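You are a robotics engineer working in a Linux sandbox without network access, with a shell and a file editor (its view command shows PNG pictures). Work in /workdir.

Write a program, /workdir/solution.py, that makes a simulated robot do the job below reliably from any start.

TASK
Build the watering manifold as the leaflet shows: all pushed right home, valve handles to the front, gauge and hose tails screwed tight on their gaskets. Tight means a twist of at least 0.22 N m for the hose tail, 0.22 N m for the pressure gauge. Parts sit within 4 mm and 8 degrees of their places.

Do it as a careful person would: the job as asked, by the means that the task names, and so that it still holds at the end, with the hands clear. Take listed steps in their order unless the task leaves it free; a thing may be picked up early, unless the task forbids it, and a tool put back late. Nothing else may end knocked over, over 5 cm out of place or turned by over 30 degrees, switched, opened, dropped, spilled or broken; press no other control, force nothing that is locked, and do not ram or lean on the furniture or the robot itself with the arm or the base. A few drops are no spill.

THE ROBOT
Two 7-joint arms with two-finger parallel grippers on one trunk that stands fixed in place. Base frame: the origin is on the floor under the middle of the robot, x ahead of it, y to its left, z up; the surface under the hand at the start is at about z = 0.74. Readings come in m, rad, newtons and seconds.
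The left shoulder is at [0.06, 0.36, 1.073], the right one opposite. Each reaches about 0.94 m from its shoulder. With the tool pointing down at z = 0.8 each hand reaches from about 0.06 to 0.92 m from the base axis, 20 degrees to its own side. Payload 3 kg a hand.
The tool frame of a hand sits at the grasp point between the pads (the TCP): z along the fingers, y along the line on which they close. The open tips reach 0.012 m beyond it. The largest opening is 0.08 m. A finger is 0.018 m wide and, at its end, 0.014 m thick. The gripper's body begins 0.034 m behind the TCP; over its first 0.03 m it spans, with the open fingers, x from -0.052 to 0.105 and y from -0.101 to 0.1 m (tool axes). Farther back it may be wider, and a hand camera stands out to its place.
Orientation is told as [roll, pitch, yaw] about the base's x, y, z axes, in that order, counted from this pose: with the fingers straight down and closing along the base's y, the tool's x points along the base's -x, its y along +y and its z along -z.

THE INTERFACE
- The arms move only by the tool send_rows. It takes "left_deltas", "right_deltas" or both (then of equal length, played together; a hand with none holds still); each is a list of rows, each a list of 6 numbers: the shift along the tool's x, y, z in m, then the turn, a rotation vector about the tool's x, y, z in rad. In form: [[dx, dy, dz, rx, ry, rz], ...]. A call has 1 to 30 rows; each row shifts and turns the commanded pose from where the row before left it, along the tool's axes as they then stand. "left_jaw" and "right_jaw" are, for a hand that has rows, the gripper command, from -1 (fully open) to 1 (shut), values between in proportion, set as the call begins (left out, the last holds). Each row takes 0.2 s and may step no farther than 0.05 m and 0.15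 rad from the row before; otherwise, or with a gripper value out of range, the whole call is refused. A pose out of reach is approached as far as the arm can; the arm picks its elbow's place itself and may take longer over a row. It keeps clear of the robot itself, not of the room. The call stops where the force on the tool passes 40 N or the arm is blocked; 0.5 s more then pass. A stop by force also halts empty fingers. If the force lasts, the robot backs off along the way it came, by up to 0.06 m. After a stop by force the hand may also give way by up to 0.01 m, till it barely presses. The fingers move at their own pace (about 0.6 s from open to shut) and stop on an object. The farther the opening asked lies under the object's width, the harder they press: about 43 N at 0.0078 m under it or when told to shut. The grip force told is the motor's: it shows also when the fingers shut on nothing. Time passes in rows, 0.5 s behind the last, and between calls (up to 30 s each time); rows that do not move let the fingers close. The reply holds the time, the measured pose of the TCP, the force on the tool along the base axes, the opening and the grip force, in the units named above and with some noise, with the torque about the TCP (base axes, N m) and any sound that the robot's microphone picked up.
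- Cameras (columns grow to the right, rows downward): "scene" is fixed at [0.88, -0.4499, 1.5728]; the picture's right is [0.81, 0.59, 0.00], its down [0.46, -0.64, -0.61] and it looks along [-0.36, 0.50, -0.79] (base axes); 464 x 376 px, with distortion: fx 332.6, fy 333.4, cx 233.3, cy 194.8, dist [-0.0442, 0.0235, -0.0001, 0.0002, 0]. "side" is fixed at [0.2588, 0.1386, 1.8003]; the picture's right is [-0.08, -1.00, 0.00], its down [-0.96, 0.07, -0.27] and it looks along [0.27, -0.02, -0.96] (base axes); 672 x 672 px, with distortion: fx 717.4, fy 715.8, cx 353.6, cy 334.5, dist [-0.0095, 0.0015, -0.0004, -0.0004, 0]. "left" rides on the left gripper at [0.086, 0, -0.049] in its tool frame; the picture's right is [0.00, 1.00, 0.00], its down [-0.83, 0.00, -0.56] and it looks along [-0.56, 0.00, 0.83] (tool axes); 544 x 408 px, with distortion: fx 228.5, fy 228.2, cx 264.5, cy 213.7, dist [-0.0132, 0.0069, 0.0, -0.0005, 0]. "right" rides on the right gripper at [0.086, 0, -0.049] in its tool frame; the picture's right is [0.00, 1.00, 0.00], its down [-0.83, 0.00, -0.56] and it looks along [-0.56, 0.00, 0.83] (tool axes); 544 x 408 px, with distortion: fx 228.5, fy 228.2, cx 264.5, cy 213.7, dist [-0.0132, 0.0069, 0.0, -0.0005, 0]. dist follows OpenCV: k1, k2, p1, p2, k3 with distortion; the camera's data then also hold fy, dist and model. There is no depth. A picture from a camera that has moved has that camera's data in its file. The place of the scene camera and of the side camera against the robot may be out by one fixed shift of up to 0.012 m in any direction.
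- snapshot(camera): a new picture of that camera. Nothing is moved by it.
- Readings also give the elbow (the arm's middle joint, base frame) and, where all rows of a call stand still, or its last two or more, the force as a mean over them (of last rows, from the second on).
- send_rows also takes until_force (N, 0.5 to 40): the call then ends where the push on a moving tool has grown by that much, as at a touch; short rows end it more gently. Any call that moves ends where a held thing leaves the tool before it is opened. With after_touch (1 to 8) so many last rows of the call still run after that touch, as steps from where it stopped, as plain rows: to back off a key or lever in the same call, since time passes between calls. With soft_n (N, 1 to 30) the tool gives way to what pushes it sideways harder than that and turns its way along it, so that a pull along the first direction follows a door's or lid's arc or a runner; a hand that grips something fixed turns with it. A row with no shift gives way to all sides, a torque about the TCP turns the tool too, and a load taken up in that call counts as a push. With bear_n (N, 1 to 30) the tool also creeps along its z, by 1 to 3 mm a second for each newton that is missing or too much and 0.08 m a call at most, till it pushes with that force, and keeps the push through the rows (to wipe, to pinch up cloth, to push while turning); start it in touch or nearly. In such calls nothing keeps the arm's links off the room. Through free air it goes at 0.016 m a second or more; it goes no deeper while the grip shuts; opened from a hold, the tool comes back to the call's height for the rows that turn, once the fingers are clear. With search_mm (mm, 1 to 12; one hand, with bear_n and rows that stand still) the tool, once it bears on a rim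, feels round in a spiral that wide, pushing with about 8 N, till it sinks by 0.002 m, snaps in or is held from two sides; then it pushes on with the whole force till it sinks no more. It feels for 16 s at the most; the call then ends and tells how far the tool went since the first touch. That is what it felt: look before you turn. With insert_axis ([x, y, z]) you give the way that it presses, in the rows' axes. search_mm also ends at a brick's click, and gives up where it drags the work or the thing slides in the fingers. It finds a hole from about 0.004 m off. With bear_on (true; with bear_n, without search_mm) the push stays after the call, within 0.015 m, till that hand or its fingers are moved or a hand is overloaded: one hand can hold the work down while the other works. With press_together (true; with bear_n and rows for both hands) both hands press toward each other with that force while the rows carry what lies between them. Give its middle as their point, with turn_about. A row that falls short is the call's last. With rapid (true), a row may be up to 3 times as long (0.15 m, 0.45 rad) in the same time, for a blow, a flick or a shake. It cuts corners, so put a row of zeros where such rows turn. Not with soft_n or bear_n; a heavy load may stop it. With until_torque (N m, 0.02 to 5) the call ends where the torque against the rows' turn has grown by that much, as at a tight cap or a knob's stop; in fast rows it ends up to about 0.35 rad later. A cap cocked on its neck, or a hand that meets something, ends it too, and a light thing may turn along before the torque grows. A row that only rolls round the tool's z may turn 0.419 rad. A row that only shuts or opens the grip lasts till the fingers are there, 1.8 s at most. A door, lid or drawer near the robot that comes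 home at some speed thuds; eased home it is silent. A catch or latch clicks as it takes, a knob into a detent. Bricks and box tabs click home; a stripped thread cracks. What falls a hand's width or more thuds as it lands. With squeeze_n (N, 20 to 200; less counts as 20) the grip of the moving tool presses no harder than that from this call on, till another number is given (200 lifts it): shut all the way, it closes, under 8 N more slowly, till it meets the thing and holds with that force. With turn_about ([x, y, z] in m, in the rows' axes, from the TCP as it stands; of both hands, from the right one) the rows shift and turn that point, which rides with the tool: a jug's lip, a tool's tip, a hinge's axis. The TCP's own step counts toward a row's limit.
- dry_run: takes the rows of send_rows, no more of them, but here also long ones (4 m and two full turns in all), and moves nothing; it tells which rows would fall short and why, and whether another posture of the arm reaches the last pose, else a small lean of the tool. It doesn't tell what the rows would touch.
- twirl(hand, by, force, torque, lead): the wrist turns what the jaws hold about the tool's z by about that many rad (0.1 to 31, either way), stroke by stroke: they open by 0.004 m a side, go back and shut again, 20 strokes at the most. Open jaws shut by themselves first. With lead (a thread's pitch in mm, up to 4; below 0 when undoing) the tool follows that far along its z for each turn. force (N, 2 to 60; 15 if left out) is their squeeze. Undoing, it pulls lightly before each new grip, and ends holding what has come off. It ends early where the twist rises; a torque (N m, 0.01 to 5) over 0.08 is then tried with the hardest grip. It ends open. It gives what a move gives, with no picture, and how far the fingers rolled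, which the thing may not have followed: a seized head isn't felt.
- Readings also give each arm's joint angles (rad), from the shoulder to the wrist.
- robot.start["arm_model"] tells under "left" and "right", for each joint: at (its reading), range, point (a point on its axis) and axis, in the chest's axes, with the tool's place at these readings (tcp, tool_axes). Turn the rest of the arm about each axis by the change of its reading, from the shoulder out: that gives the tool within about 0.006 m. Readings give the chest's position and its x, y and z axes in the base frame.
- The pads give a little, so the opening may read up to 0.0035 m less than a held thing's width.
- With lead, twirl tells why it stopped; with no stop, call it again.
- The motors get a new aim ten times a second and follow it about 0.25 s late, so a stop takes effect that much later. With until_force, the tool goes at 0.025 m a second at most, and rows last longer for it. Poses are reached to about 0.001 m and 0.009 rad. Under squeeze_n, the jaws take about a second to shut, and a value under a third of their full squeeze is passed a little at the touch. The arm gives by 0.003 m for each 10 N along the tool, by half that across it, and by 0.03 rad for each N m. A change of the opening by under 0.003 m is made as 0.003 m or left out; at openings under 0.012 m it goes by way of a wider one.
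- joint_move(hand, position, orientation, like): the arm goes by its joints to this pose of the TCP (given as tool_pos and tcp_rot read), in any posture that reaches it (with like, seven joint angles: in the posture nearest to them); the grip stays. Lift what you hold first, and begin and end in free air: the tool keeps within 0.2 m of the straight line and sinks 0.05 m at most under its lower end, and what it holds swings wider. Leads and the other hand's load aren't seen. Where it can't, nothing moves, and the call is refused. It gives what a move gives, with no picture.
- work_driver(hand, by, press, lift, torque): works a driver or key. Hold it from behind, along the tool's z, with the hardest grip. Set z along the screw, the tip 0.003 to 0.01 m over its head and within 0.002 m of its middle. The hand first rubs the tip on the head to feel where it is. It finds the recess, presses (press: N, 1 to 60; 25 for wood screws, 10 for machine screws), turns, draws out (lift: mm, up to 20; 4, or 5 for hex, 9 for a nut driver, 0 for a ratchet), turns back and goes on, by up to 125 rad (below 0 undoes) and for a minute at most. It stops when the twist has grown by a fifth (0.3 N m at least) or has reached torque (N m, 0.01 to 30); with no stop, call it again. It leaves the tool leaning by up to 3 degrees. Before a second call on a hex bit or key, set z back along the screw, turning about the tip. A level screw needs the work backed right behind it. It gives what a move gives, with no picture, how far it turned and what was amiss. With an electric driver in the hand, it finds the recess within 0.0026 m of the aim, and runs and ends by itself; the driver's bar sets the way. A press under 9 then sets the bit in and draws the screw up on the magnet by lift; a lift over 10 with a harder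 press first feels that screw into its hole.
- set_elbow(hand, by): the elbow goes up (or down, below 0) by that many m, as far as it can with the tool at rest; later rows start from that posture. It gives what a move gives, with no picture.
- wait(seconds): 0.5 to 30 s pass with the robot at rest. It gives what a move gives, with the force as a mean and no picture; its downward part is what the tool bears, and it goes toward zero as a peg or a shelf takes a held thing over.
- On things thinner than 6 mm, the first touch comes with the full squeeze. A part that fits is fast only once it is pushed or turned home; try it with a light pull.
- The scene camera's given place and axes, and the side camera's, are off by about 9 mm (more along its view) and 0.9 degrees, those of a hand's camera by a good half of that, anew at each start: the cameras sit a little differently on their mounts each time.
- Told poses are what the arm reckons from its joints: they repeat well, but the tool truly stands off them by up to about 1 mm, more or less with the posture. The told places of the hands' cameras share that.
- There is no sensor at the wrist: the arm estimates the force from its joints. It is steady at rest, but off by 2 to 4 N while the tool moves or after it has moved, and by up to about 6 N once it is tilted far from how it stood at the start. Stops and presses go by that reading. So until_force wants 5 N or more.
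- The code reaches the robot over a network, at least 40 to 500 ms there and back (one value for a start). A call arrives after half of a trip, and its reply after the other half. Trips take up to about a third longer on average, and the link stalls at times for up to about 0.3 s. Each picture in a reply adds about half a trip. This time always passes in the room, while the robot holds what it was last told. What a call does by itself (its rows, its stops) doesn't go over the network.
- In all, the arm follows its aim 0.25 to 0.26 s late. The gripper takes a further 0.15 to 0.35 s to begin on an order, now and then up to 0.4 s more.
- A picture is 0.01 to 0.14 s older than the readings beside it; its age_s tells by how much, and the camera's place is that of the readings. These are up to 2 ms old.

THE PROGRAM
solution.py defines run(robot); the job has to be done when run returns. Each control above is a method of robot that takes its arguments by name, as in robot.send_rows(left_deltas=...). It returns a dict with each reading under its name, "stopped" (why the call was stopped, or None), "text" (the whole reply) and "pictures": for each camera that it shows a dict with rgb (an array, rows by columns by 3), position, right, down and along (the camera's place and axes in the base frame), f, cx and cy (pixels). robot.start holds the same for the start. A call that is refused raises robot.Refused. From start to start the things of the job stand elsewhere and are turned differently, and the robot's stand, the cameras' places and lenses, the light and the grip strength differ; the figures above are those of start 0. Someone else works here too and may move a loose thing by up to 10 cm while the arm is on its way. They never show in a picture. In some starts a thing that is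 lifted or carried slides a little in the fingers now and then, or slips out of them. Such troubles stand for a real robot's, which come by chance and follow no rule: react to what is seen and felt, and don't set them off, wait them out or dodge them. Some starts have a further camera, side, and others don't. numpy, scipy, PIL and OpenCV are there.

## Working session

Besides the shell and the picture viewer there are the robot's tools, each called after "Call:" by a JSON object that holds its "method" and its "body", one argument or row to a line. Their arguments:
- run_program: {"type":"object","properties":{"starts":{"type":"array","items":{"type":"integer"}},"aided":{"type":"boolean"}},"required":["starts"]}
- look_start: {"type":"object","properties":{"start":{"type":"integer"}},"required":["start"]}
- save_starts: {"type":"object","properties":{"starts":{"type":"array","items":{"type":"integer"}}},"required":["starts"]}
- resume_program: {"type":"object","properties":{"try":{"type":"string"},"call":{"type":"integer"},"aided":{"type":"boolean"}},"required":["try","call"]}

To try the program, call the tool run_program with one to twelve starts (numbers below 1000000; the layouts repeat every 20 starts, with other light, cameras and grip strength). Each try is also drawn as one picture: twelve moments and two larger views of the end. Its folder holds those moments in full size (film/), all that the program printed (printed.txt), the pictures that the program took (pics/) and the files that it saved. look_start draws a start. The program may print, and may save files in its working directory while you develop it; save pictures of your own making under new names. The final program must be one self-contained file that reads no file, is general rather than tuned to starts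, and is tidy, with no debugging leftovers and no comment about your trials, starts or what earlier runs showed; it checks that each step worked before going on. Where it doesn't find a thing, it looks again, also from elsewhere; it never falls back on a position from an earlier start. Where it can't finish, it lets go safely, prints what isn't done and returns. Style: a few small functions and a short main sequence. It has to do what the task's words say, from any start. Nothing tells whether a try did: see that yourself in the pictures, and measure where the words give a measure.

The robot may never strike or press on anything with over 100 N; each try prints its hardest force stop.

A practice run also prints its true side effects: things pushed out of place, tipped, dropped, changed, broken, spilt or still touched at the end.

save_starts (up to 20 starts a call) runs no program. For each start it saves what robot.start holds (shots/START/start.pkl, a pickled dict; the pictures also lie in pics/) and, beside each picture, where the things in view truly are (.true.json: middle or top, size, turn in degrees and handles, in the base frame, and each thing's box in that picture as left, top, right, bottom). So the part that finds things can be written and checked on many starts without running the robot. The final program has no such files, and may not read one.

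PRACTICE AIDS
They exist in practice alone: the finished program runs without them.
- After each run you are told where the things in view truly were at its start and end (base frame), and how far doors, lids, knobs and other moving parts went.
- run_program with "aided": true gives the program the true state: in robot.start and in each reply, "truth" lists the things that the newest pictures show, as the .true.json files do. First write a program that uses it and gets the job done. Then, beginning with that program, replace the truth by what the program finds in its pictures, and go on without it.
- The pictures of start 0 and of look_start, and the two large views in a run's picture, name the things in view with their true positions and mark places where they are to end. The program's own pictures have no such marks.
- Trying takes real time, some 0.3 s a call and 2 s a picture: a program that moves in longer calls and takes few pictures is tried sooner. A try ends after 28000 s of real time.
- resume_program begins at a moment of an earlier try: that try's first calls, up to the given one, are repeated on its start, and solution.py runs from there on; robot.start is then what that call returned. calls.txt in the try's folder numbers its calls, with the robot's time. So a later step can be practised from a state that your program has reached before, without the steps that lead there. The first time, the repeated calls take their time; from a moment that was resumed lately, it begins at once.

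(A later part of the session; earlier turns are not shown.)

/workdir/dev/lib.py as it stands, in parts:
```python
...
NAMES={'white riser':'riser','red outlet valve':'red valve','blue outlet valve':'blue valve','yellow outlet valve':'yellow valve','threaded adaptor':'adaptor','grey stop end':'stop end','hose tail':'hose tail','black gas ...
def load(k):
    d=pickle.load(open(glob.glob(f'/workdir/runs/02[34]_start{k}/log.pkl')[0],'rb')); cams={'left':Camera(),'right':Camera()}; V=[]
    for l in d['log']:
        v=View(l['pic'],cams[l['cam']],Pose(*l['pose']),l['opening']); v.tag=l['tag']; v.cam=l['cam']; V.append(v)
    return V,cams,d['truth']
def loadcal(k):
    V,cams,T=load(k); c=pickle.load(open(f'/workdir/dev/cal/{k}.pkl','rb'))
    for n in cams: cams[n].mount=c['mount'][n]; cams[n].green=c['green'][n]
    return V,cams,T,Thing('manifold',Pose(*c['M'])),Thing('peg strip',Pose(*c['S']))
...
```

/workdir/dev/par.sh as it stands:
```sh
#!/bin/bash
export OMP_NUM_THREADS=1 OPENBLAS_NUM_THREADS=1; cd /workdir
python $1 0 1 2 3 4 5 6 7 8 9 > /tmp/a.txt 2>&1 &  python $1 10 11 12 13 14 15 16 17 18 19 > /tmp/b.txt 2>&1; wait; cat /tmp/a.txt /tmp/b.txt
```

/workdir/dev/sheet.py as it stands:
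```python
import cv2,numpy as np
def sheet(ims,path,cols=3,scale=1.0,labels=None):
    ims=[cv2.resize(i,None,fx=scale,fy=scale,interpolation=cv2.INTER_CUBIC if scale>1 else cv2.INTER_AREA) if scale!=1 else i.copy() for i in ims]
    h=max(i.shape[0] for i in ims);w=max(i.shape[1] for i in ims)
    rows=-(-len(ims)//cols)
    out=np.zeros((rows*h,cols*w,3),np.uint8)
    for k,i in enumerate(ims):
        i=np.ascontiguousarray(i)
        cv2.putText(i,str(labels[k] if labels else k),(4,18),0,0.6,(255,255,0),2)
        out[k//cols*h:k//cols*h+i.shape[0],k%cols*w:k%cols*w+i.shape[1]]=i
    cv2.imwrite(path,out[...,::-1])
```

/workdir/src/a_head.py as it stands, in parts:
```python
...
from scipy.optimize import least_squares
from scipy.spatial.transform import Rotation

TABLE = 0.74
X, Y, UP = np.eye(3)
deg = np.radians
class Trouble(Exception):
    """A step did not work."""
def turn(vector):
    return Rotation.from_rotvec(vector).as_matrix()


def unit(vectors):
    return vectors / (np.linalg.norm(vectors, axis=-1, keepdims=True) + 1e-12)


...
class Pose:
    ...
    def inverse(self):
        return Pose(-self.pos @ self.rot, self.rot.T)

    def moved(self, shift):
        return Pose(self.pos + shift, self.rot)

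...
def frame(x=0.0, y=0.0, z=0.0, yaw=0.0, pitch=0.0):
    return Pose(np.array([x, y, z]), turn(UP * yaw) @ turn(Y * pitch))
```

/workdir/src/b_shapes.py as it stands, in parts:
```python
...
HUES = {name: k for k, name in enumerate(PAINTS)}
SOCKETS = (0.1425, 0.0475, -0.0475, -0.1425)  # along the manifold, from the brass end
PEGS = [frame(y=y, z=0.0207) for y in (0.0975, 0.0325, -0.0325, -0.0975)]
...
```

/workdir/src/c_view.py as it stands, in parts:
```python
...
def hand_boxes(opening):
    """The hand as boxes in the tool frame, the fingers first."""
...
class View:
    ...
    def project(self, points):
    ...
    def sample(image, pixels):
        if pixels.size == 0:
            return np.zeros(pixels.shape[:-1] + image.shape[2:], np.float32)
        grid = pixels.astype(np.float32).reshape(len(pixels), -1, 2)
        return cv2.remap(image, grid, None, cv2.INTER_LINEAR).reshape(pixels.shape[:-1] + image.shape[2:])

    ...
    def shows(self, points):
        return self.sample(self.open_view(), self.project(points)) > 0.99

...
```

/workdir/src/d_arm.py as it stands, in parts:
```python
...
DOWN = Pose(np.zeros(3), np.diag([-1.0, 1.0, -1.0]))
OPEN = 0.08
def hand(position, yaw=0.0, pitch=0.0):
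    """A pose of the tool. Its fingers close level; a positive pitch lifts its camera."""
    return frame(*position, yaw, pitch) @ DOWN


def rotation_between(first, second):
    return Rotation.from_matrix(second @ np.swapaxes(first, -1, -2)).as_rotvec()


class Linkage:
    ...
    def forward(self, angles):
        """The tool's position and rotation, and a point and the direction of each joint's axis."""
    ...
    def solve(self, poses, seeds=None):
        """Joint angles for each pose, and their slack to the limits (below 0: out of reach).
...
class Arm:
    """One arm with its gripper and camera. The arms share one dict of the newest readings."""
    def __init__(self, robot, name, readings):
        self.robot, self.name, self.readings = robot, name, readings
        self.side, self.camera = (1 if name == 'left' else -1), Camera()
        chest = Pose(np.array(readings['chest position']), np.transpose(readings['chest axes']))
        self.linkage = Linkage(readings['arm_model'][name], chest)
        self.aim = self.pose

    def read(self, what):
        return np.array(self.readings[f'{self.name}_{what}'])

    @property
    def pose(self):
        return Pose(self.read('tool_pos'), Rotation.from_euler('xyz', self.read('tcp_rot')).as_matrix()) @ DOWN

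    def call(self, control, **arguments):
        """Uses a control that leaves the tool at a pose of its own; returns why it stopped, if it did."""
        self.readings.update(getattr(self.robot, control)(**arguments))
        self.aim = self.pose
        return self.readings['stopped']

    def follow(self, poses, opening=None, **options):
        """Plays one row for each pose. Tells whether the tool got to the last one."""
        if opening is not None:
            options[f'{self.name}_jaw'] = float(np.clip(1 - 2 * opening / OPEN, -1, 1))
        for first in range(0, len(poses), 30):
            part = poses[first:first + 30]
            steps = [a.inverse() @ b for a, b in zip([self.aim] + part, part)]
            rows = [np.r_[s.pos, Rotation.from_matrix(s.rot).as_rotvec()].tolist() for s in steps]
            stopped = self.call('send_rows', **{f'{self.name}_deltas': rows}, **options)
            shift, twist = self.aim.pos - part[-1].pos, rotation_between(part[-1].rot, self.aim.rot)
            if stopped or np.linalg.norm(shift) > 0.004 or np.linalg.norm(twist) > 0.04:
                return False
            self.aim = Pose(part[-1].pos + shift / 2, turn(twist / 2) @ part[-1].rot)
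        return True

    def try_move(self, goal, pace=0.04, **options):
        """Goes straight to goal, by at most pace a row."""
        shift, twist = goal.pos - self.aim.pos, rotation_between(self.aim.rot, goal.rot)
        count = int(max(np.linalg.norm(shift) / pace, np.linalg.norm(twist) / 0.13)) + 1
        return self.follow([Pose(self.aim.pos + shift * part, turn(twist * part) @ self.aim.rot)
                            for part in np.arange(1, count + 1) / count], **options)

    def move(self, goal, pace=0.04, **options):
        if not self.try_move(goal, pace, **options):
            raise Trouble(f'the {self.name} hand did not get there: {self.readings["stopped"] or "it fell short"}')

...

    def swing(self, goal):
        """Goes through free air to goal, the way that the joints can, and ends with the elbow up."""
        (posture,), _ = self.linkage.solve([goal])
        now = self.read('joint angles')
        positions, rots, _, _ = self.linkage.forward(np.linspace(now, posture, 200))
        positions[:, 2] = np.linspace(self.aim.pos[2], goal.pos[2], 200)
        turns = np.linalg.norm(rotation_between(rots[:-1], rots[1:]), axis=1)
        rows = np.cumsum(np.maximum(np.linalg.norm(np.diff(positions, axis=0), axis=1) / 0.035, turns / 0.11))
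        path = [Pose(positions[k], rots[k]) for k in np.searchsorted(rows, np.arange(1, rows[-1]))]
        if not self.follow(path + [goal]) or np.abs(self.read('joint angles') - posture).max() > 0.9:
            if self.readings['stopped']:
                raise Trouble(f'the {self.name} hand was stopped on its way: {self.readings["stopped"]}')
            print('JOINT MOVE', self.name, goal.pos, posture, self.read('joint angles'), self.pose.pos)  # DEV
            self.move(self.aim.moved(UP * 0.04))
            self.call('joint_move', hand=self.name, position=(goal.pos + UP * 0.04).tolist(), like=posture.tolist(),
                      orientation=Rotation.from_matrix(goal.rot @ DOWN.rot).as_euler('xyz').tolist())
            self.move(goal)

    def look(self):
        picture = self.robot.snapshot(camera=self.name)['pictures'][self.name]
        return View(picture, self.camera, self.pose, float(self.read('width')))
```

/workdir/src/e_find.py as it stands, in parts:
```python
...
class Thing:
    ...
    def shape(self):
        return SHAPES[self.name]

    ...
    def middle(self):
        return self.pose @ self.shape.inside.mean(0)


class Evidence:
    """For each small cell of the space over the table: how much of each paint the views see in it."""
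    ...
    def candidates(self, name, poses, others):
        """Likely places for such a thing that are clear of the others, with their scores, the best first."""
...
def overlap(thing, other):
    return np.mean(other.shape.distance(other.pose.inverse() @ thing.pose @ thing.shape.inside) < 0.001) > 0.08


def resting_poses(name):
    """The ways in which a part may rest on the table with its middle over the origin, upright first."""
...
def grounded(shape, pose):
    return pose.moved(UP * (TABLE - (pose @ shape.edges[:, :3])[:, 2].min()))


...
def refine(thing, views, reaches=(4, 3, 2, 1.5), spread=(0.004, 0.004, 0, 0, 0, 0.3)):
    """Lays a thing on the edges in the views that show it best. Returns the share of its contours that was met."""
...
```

View /workdir/v/a.png

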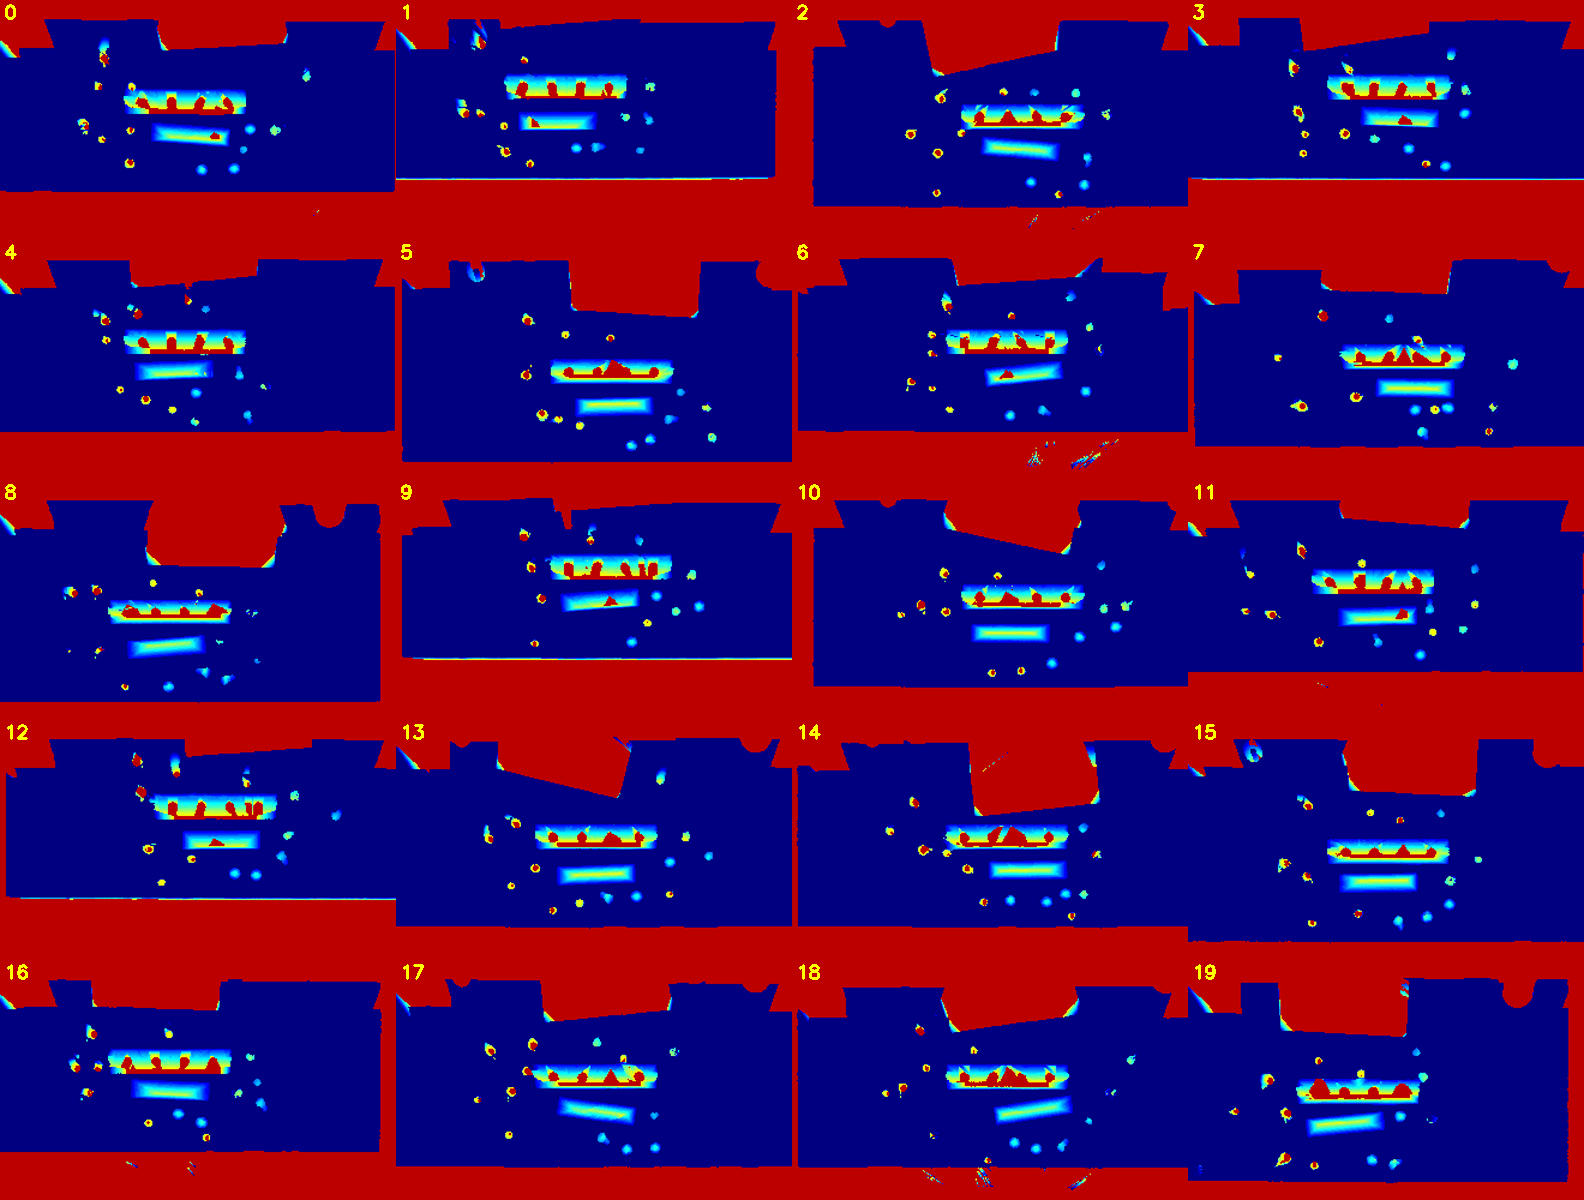

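```bash
cd /workdir; python - <<'E'
s=open('src/d_arm.py').read()
old=s[s.index("    def swing(self, goal):"):s.index("    def look(self):")]
new='''    def route(self, goal):
        """A path to goal that the joints can follow, and the posture, elbow up, in which it ends."""
        (posture,), _ = self.linkage.solve([goal])
        positions, rots, _, _ = self.linkage.forward(np.linspace(self.read('joint angles'), posture, 200))
        positions[:, 2] = np.linspace(self.aim.pos[2], goal.pos[2], 200)
        turns = np.linalg.norm(rotation_between(rots[:-1], rots[1:]), axis=1)
        rows = np.cumsum(np.maximum(np.linalg.norm(np.diff(positions, axis=0), axis=1) / 0.035, turns / 0.11))
        inner = [Pose(positions[k], rots[k]) for k in np.searchsorted(rows, np.arange(1, rows[-1]))]
        return [self.aim, *inner, goal], posture

    def swing(self, path, posture, opening=None):
        """Follows a route through free air; where the arm gets tangled, it ends the way by its joints."""
        if self.follow(path[1:], opening) and np.abs(self.read('joint angles') - posture).max() < 0.9:
            return
        if self.readings['stopped']:
            raise Trouble(f'the {self.name} hand was stopped on its way: {self.readings["stopped"]}')
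        goal = path[-1]
        self.try_move(self.aim.raised(1.08))
        self.call('joint_move', hand=self.name, position=goal.raised(1.08).pos.tolist(), like=posture.tolist(),
                  orientation=Rotation.from_matrix(goal.rot @ DOWN.rot).as_euler('xyz').tolist())
        self.move(goal)

    def reaches(self, path):
        """Asks the robot whether the tool can go straight from pose to pose."""
        return 'short' not in self.robot.dry_run(**{f'{self.name}_deltas': self.rows(path)})['text']

'''
s=s.replace(old,new)
old=s[s.index("    def follow(self, poses"):s.index("            shift, twist = self.aim.pos - part[-1].pos")]
new='''    def rows(self, poses):
        steps = [a.inverse() @ b for a, b in zip([self.aim] + poses, poses)]
        return [np.r_[step.pos, Rotation.from_matrix(step.rot).as_rotvec()].tolist() for step in steps]

    def follow(self, poses, opening=None, **options):
        """Plays one row for each pose. Tells whether the tool got to the last one."""
        if opening is not None:
            options[f'{self.name}_jaw'] = float(np.clip(1 - 2 * opening / OPEN, -1, 1))
        for first in range(0, len(poses), 30):
            part = poses[first:first + 30]
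            stopped = self.call('send_rows', **{f'{self.name}_deltas': self.rows(part)}, **options)
'''
s=s.replace(old,new)
s=s.replace("        self.aim = self.pose\n\n    def read","        self.aim, self.load = self.pose, None\n\n    def read")
open('src/d_arm.py','w').write(s)
s=open('src/a_head.py').read()
s=s.replace('''    @property
    def axis(self):
        return self.rot[:, 2]
''','''    def raised(self, level):
        """The pose, lifted to that height if it is lower."""
        return self.moved(UP * max(level - self.pos[2], 0))

    @property
    def axis(self):
        return self.rot[:, 2]

    @property
    def tilt(self):
        return np.arccos(np.clip(self.rot[2, 2], -1, 1))

    @property
    def yaw(self):
        return np.arctan2(self.rot[1, 0], self.rot[0, 0])
''')
s=s.replace("from scipy.spatial.transform","from scipy.spatial import cKDTree\nfrom scipy.spatial.transform")
open('src/a_head.py','w').write(s)
E
cat > src/f_bench.py <<'E'
# ---------------------------------------------------------------- the table and what stands on it

# The parts in the leaflet's order, each with its place on the manifold.
LEAFLET = [('stop end', frame(y=-0.194, z=0.036, yaw=deg(-90), pitch=deg(90))),
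           *[('riser', frame(y=y, z=0.055)) for y in SOCKETS],
           *[(name, frame(y=y, z=0.101, yaw=np.pi))
             for name, y in zip(('red valve', 'blue valve', 'yellow valve', 'adaptor'), SOCKETS)],
           *[('gasket', frame(y=y, z=z)) for y, z in zip(SOCKETS, (0.165, 0.165, 0.165, 0.139))],
           *[('hose tail', frame(y=y, z=0.1665)) for y in SOCKETS[:3]],
           ('gauge', frame(y=SOCKETS[3], z=0.1405))]


class Bench:
    """The two arms and what is known about the table: its fixtures, the parts, and clutter that is in the way."""

    def __init__(self, robot):
        readings = dict(robot.start)
        self.arms = [Arm(robot, name, readings) for name in ('left', 'right')]
        self.fixtures, self.parts, self.surveys = [], [], 0
        self.clutter = self.spots = np.zeros((0, 3))

    def other(self, arm):
        return self.arms[arm is self.arms[0]]

    def loose(self, name=None):
        return [part for part in self.parts if not part.fitted and name in (None, part.name)]

    def points(self, without=()):
        """Points on everything that a hand could touch."""
        things = [thing for thing in self.fixtures + self.parts if thing not in without]
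        return np.vstack([self.clutter] + [thing.pose @ thing.shape.skin for thing in things])

    def find_fixtures(self, evidence):
        """Finds the manifold and the strip of pegs, roughly."""
        self.fixtures = []
        for name, yaws in (('manifold', range(-20, 21, 2)), ('peg strip', range(-90, 90, 4))):
            _, thing = next(evidence.candidates(name, [frame(z=TABLE, yaw=deg(yaw)) for yaw in yaws], self.fixtures), (0, None))
            if thing is None:
                raise Trouble(f'the {name} is not in sight')
            self.fixtures.append(thing)

    def find_parts(self, evidence, views):
        """Finds the parts that are not fitted yet: gaskets on their pegs, then bright parts, then dull ones."""
        self.parts = [part for part in self.parts if part.fitted]
        rings = [Thing('gasket', self.fixtures[1].pose @ peg) for peg in PEGS]
        self.parts += [ring for ring in rings if darkness(ring, views) > 0.25]
        wanted = [name for name, _ in LEAFLET]
        for part in self.parts:
            if part.name in wanted:
                wanted.remove(part.name)
        for dull in (False, True):
            rated = [(score + refine(thing, views), thing)
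                     for name in sorted(set(wanted)) if dull == (name in ('adaptor', 'stop end', 'gasket'))
                     for score, thing in itertools.islice(
                         evidence.candidates(name, resting_poses(name), self.fixtures + self.parts), wanted.count(name) + 2)]
            for rating, thing in sorted(rated, key=lambda pair: -pair[0]):
                if rating > 1 and thing.name in wanted and not any(overlap(thing, part) for part in self.parts):
                    wanted.remove(thing.name)
                    self.parts.append(thing)

    def map_table(self, evidence):
        """Notes the spots of bare table, and as clutter whatever else hides it, up to the height at which it does."""
        ground, empty = evidence.ground, evidence.paint[HUES['table'], :, evidence.RIM:-evidence.RIM, evidence.RIM:-evidence.RIM] > 0.5
        _, patches = cv2.connectedComponents(empty[0].astype(np.uint8))
        bare = patches == np.bincount(patches[empty[0]]).argmax()
        self.clutter = np.zeros((0, 3))
        known = cKDTree(self.points()[:, :2]).query(ground[..., :2], distance_upper_bound=0.03)[0] < 1
        hidden = np.maximum.accumulate(bare, axis=0) & ~bare & ~known
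        hidden = cv2.morphologyEx(hidden.astype(np.uint8), cv2.MORPH_OPEN, np.ones((5, 5))) > 0
        heights = hidden * np.where(empty.any(0), empty.argmax(0) * evidence.CELL + 0.01, 0.2)
        self.clutter = np.vstack([ground[::3, ::3][heights[::3, ::3] > z] + UP * z for z in np.arange(0, 0.2, 0.012)])
        self.spots = ground[::4, ::4][distance_transform_edt(bare)[::4, ::4] * evidence.CELL > 0.05]


def darkness(ring, views):
    """How much darker a gasket's place is than the wood beside it, in the median view."""
    angles = np.arange(24) * np.pi / 12
    circle = np.c_[np.cos(angles), np.sin(angles), 0 * angles]
    shares = []
    for view in views:
        if view.shows(ring.pose @ (circle * 0.02)).all():
            own, peg = [np.median(view.sample(view.rgb, view.project(ring.pose @ (circle * radius + UP * 0.001))))
                        for radius in (0.015, 0.006)]
            shares.append(1 - own / max(peg, 1))
    return np.median(shares) if shares else 0
E
cat > src/g_plan.py <<'E'
# ---------------------------------------------------------------- planning

@dataclass
class Kind:
    """How a part is handled: where over its foot it is gripped, its width there, and how far it goes on."""
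    height: float
    width: float
    depth: float


KINDS = {'end': Kind(0.019, 0.032, 0.022), 'riser': Kind(0.058, 0.026, 0.0275), 'valve': Kind(0.05, 0.04, 0.024),
         'adaptor': Kind(0.028, 0.036, 0.024), 'gasket': Kind(0.003, 0.034, 0.014), 'tail': Kind(0.016, 0.034, 0.0105),
         'gauge': Kind(0.04, 0.05, 0.0105)}
PITCHES = deg([0, -15, 15, -27, 27, 40, 49])
SPINS = [frame(yaw=yaw) for yaw in deg(np.arange(0, 360, 15))]
PLAY = 0.016  # by this much the jaws are wider than a part when they come and go


def kind(name):
    return KINDS[name.split()[-1]]


@dataclass
class Plan:
    """An arm takes a thing by a grip (the tool in the thing's frame) and brings it to a pose."""
    cost: float
    arm: Arm
    thing: Thing
    grip: Pose
    goal: Pose


def clearance(poses, boxes, points, floor=TABLE - 0.004):
    """For each pose of the tool: how far its boxes stay from the points and the floor, up to 2 cm."""
    corners = np.vstack([list(itertools.product(*box.T)) for box in boxes])
    low, high = corners.min(0) - 0.02, corners.max(0) + 0.02
    places = np.array([pose.pos for pose in poses])
    points = points[((points > places.min(0) - 0.28) & (points < places.max(0) + 0.28)).all(1)]
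    gaps = []
    for pose in poses:
        near = pose.inverse() @ points
        near = near[((near > low) & (near < high)).all(1)]
        beyond = np.maximum(boxes[:, None, 0] - near, near - boxes[:, None, 1]).max(-1)
        gaps.append(min(beyond.min(initial=0.02), (pose @ corners)[:, 2].min() - floor))
    return np.array(gaps)


def costs(arm, poses, opening, points, way=UP):
    """How awkward each pose is for the arm, when it comes in against that way; infinite where it can't."""
    keys = np.round([np.r_[pose.pos * 10, pose.rot.ravel()] for pose in poses], 2) + 0.0
    _, first, back = np.unique(keys, axis=0, return_index=True, return_inverse=True)
    poses, cost = [poses[k] for k in first], np.full(len(first), np.inf)
    angles, slack = arm.linkage.solve(poses)
    slack = np.minimum(slack, arm.linkage.solve([pose.moved(way * 0.04 + UP * 0.06) for pose in poses])[1])
    wrists = arm.linkage.forward(angles)[2][:, 5]
    for k in np.flatnonzero(slack > 0.04):
        path = [poses[k].moved(way * step) for step in (0, 0.02, 0.045)]
        gap = min(*clearance(path, hand_boxes(opening), points), np.linalg.norm(points - wrists[k], axis=1).min() - 0.07)
        if gap > 0.003 and clearance(path[:1], hand_boxes(opening), points[:0], TABLE)[0] > 0.001:
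            cost[k] = (np.pi - poses[k].tilt + 0.1 * abs(angles[k, 6]) + 3 * max(1 - gap / 0.012, 0) ** 2
                       + 2 * max(1 - slack[k] / 0.4, 0) ** 2)
    return cost[back.ravel()]


def grips(thing, pitches):
    """The ways to take a thing: poses of the tool in the thing's frame."""
    point, axis = thing.pose @ (UP * kind(thing.name).height), thing.pose.axis
    if abs(axis[2]) < 0.9:
        yaws = np.arctan2(axis[1], axis[0]) + deg([0, 180])
    elif 'valve' in thing.name:
        yaws = thing.pose.yaw + deg([-30, -15, 0, 15, 30, 150, 165, 180, 195, 210])
    else:
        yaws = thing.pose.yaw + deg(np.arange(0, 360, 30 if thing.name == 'gasket' else 15))
    return [thing.pose.inverse() @ hand(point, yaw, pitch).raised(TABLE + 0.0135 + 0.004 * bool(pitch))
            for yaw in yaws for pitch in pitches]


def best_plan(bench, arms, things, goals, pitches=PITCHES, ignored=()):
    """The least awkward way to bring one of the things to one of the goals, or None."""
    best, way = None, goals[0].axis if goals[0].pos[2] > TABLE + 0.03 else UP
    for choice in (pitches[:1], pitches[1:]):
        for arm, thing in itertools.product(arms, things) if len(choice) else ():
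            options, opening = grips(thing, choice), kind(thing.name).width + PLAY
            points = bench.points(without=[part for part in ignored if part is not thing])
            taking = costs(arm, [thing.pose @ grip for grip in options], opening, points)
            usable = np.flatnonzero(taking < (best.cost if best else np.inf))
            if len(usable):
                poses = [goal @ options[k] for k in usable for goal in goals]
                total = taking[usable, None] + costs(arm, poses, opening, bench.points(without=[thing, *ignored]),
                                                     way).reshape(len(usable), -1)
                k, goal = np.unravel_index(total.argmin(), total.shape)
                if total.min() < (best.cost if best else np.inf):
                    best = Plan(total.min(), arm, thing, options[usable[k]], goals[goal])
        if best and best.cost < 1.3:
            break
    return best


def free_spots(bench, thing):
    """A few spots on the table with room around them, by preference in reach of both arms."""
    spots = bench.spots[:, :2]
    room = cKDTree(bench.points()[:, :2]).query(spots)[0]
    far = np.max([np.linalg.norm(spots - arm.linkage.points[0, :2], axis=1) for arm in bench.arms], axis=0)
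    merit = np.minimum(room, 0.09) - 0.5 * np.maximum(far - 0.74, 0) - 0.03 * np.linalg.norm(spots - thing.middle[:2], axis=1)
    merit[room < 0.045] = -np.inf
    for _ in range(4):
        best = spots[merit.argmax()]
        if np.isfinite(merit.max()):
            yield np.r_[best, 0]
        merit[np.linalg.norm(spots - best, axis=1) < 0.1] = -np.inf


def plan_aside(bench, thing, arms):
    """A plan for putting a thing on a free spot, as nearly upright as the hand can turn it."""
    centred = thing.pose.moved(-thing.middle)
    hinge = unit(np.cross(centred.axis + X * 1e-6, UP))
    swings = [centred.tilt] + [swing for swing in deg([98, 87, 76]) if swing < centred.tilt]
    for spot, swing in itertools.product(free_spots(bench, thing), swings):
        turned = grounded(thing.shape, Pose(spot * 0, turn(hinge * swing)) @ centred)
        plan = best_plan(bench, arms, [thing], [(spin @ turned).moved(spot + UP * 0.001) for spin in SPINS])
        if plan:
            return plan
    raise Trouble(f'the {thing.name} cannot be shifted')


def blocker(bench, poses, opening, without=()):
    """The loose part that is most in the way of the hand at those poses."""
    parts = [part for part in bench.loose() if part not in without]
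    return min(parts, key=lambda part: clearance(poses, hand_boxes(opening), part.pose @ part.shape.skin).min())
E
cat > dev/t_plan.py <<'E'
exec(open('/workdir/dev/lib.py').read())
from types import SimpleNamespace as NS
for k in map(int,sys.argv[1:]):
    V,cams,T,M,S=loadcal(k); V=[v for v in V if v.tag in('survey','cal')]
    B=Bench(NS(start=pickle.load(open(f'/workdir/shots/{k}/start.pkl','rb')))); B.fixtures=[M,S]
    t0=time.time(); E=Evidence(V); B.find_parts(E,V); B.map_table(E); t1=time.time()
    pickle.dump(dict(parts=[(t.name,t.pose.pos,t.pose.rot) for t in B.parts],clutter=B.clutter,spots=B.spots),open(f'/workdir/dev/cal/bench{k}.pkl','wb'))
    bad=[]
    for x in T:
        if x['name'] in NAMES and x['name']!='pressure gauge':
            c=[t for t in B.parts if t.name==NAMES[x['name']] and np.linalg.norm((t.middle-x['centre'])[:2])<0.014]
            if not c: bad.append(x['name'])
    print(k,len(B.parts),len(B.clutter),len(B.spots),bad,[round(darkness(Thing('gasket',S.pose@p),V),2) for p in PEGS],'%.0f'%(t1-t0))
E
dev/par.sh dev/t_plan.py
```

```text
0 17 13283 1222 [] [np.float32(0.69), np.float32(0.71), np.float32(0.71), np.float32(0.74)] 9
1 17 6976 1088 [] [np.float32(0.76), np.float32(0.74), np.float32(0.73), np.float32(0.73)] 9
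2 17 17067 1255 [] [np.float32(0.74), np.float32(0.74), np.float32(0.72), np.float32(0.72)] 10
3 17 12828 1220 [] [np.float32(0.72), np.float32(0.71), np.float32(0.72), np.float32(0.72)] 9
4 17 12224 1338 [] [np.float32(0.75), np.float32(0.74), np.float32(0.72), np.float32(0.72)] 10
5 17 21134 1420 [] [np.float32(0.74), np.float32(0.73), np.float32(0.71), np.float32(0.72)] 9
6 17 15661 1165 [] [np.float32(0.72), np.float32(0.74), np.float32(0.71), np.float32(0.72)] 8
7 17 17451 1344 [] [np.float32(0.71), np.float32(0.7), np.float32(0.7), np.float32(0.72)] 8
8 17 21533 1277 [] [np.float32(0.75), np.float32(0.73), np.float32(0.72), np.float32(0.72)] 9
9 17 10214 1194 [] [np.float32(0.73), np.float32(0.73), np.float32(0.72), np.float32(0.73)] 9
10 17 16963 1171 [] [np.float32(0.72), np.float32(0.71), np.float32(0.71), np.float32(0.7)] 9
11 17 13717 1174 [] [np.float32(0.72), np.float32(0.71), np.float32(0.69), np.float32(0.71)] 9
12 17 11047 1065 [] [np.float32(0.73), np.float32(0.73), np.float32(0.71), np.float32(0.7)] 10
13 17 17375 1336 [] [np.float32(0.72), np.float32(0.7), np.float32(0.71), np.float32(0.71)] 9
14 17 24129 1241 [] [np.float32(0.72), np.float32(0.71), np.float32(0.71), np.float32(0.73)] 9
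15 17 19645 1535 [] [np.float32(0.7), np.float32(0.7), np.float32(0.7), np.float32(0.7)] 9
16 17 13278 1181 [] [np.float32(0.73), np.float32(0.73), np.float32(0.71), np.float32(0.71)] 9
17 17 17768 1454 [] [np.float32(0.74), np.float32(0.72), np.float32(0.73), np.float32(0.73)] 9
18 17 20863 1223 [] [np.float32(0.7), np.float32(0.67), np.float32(0.64), np.float32(0.62)] 8
19 17 19049 1366 [] [np.float32(0.72), np.float32(0.72), np.float32(0.71), np.float32(0.71)] 9
```

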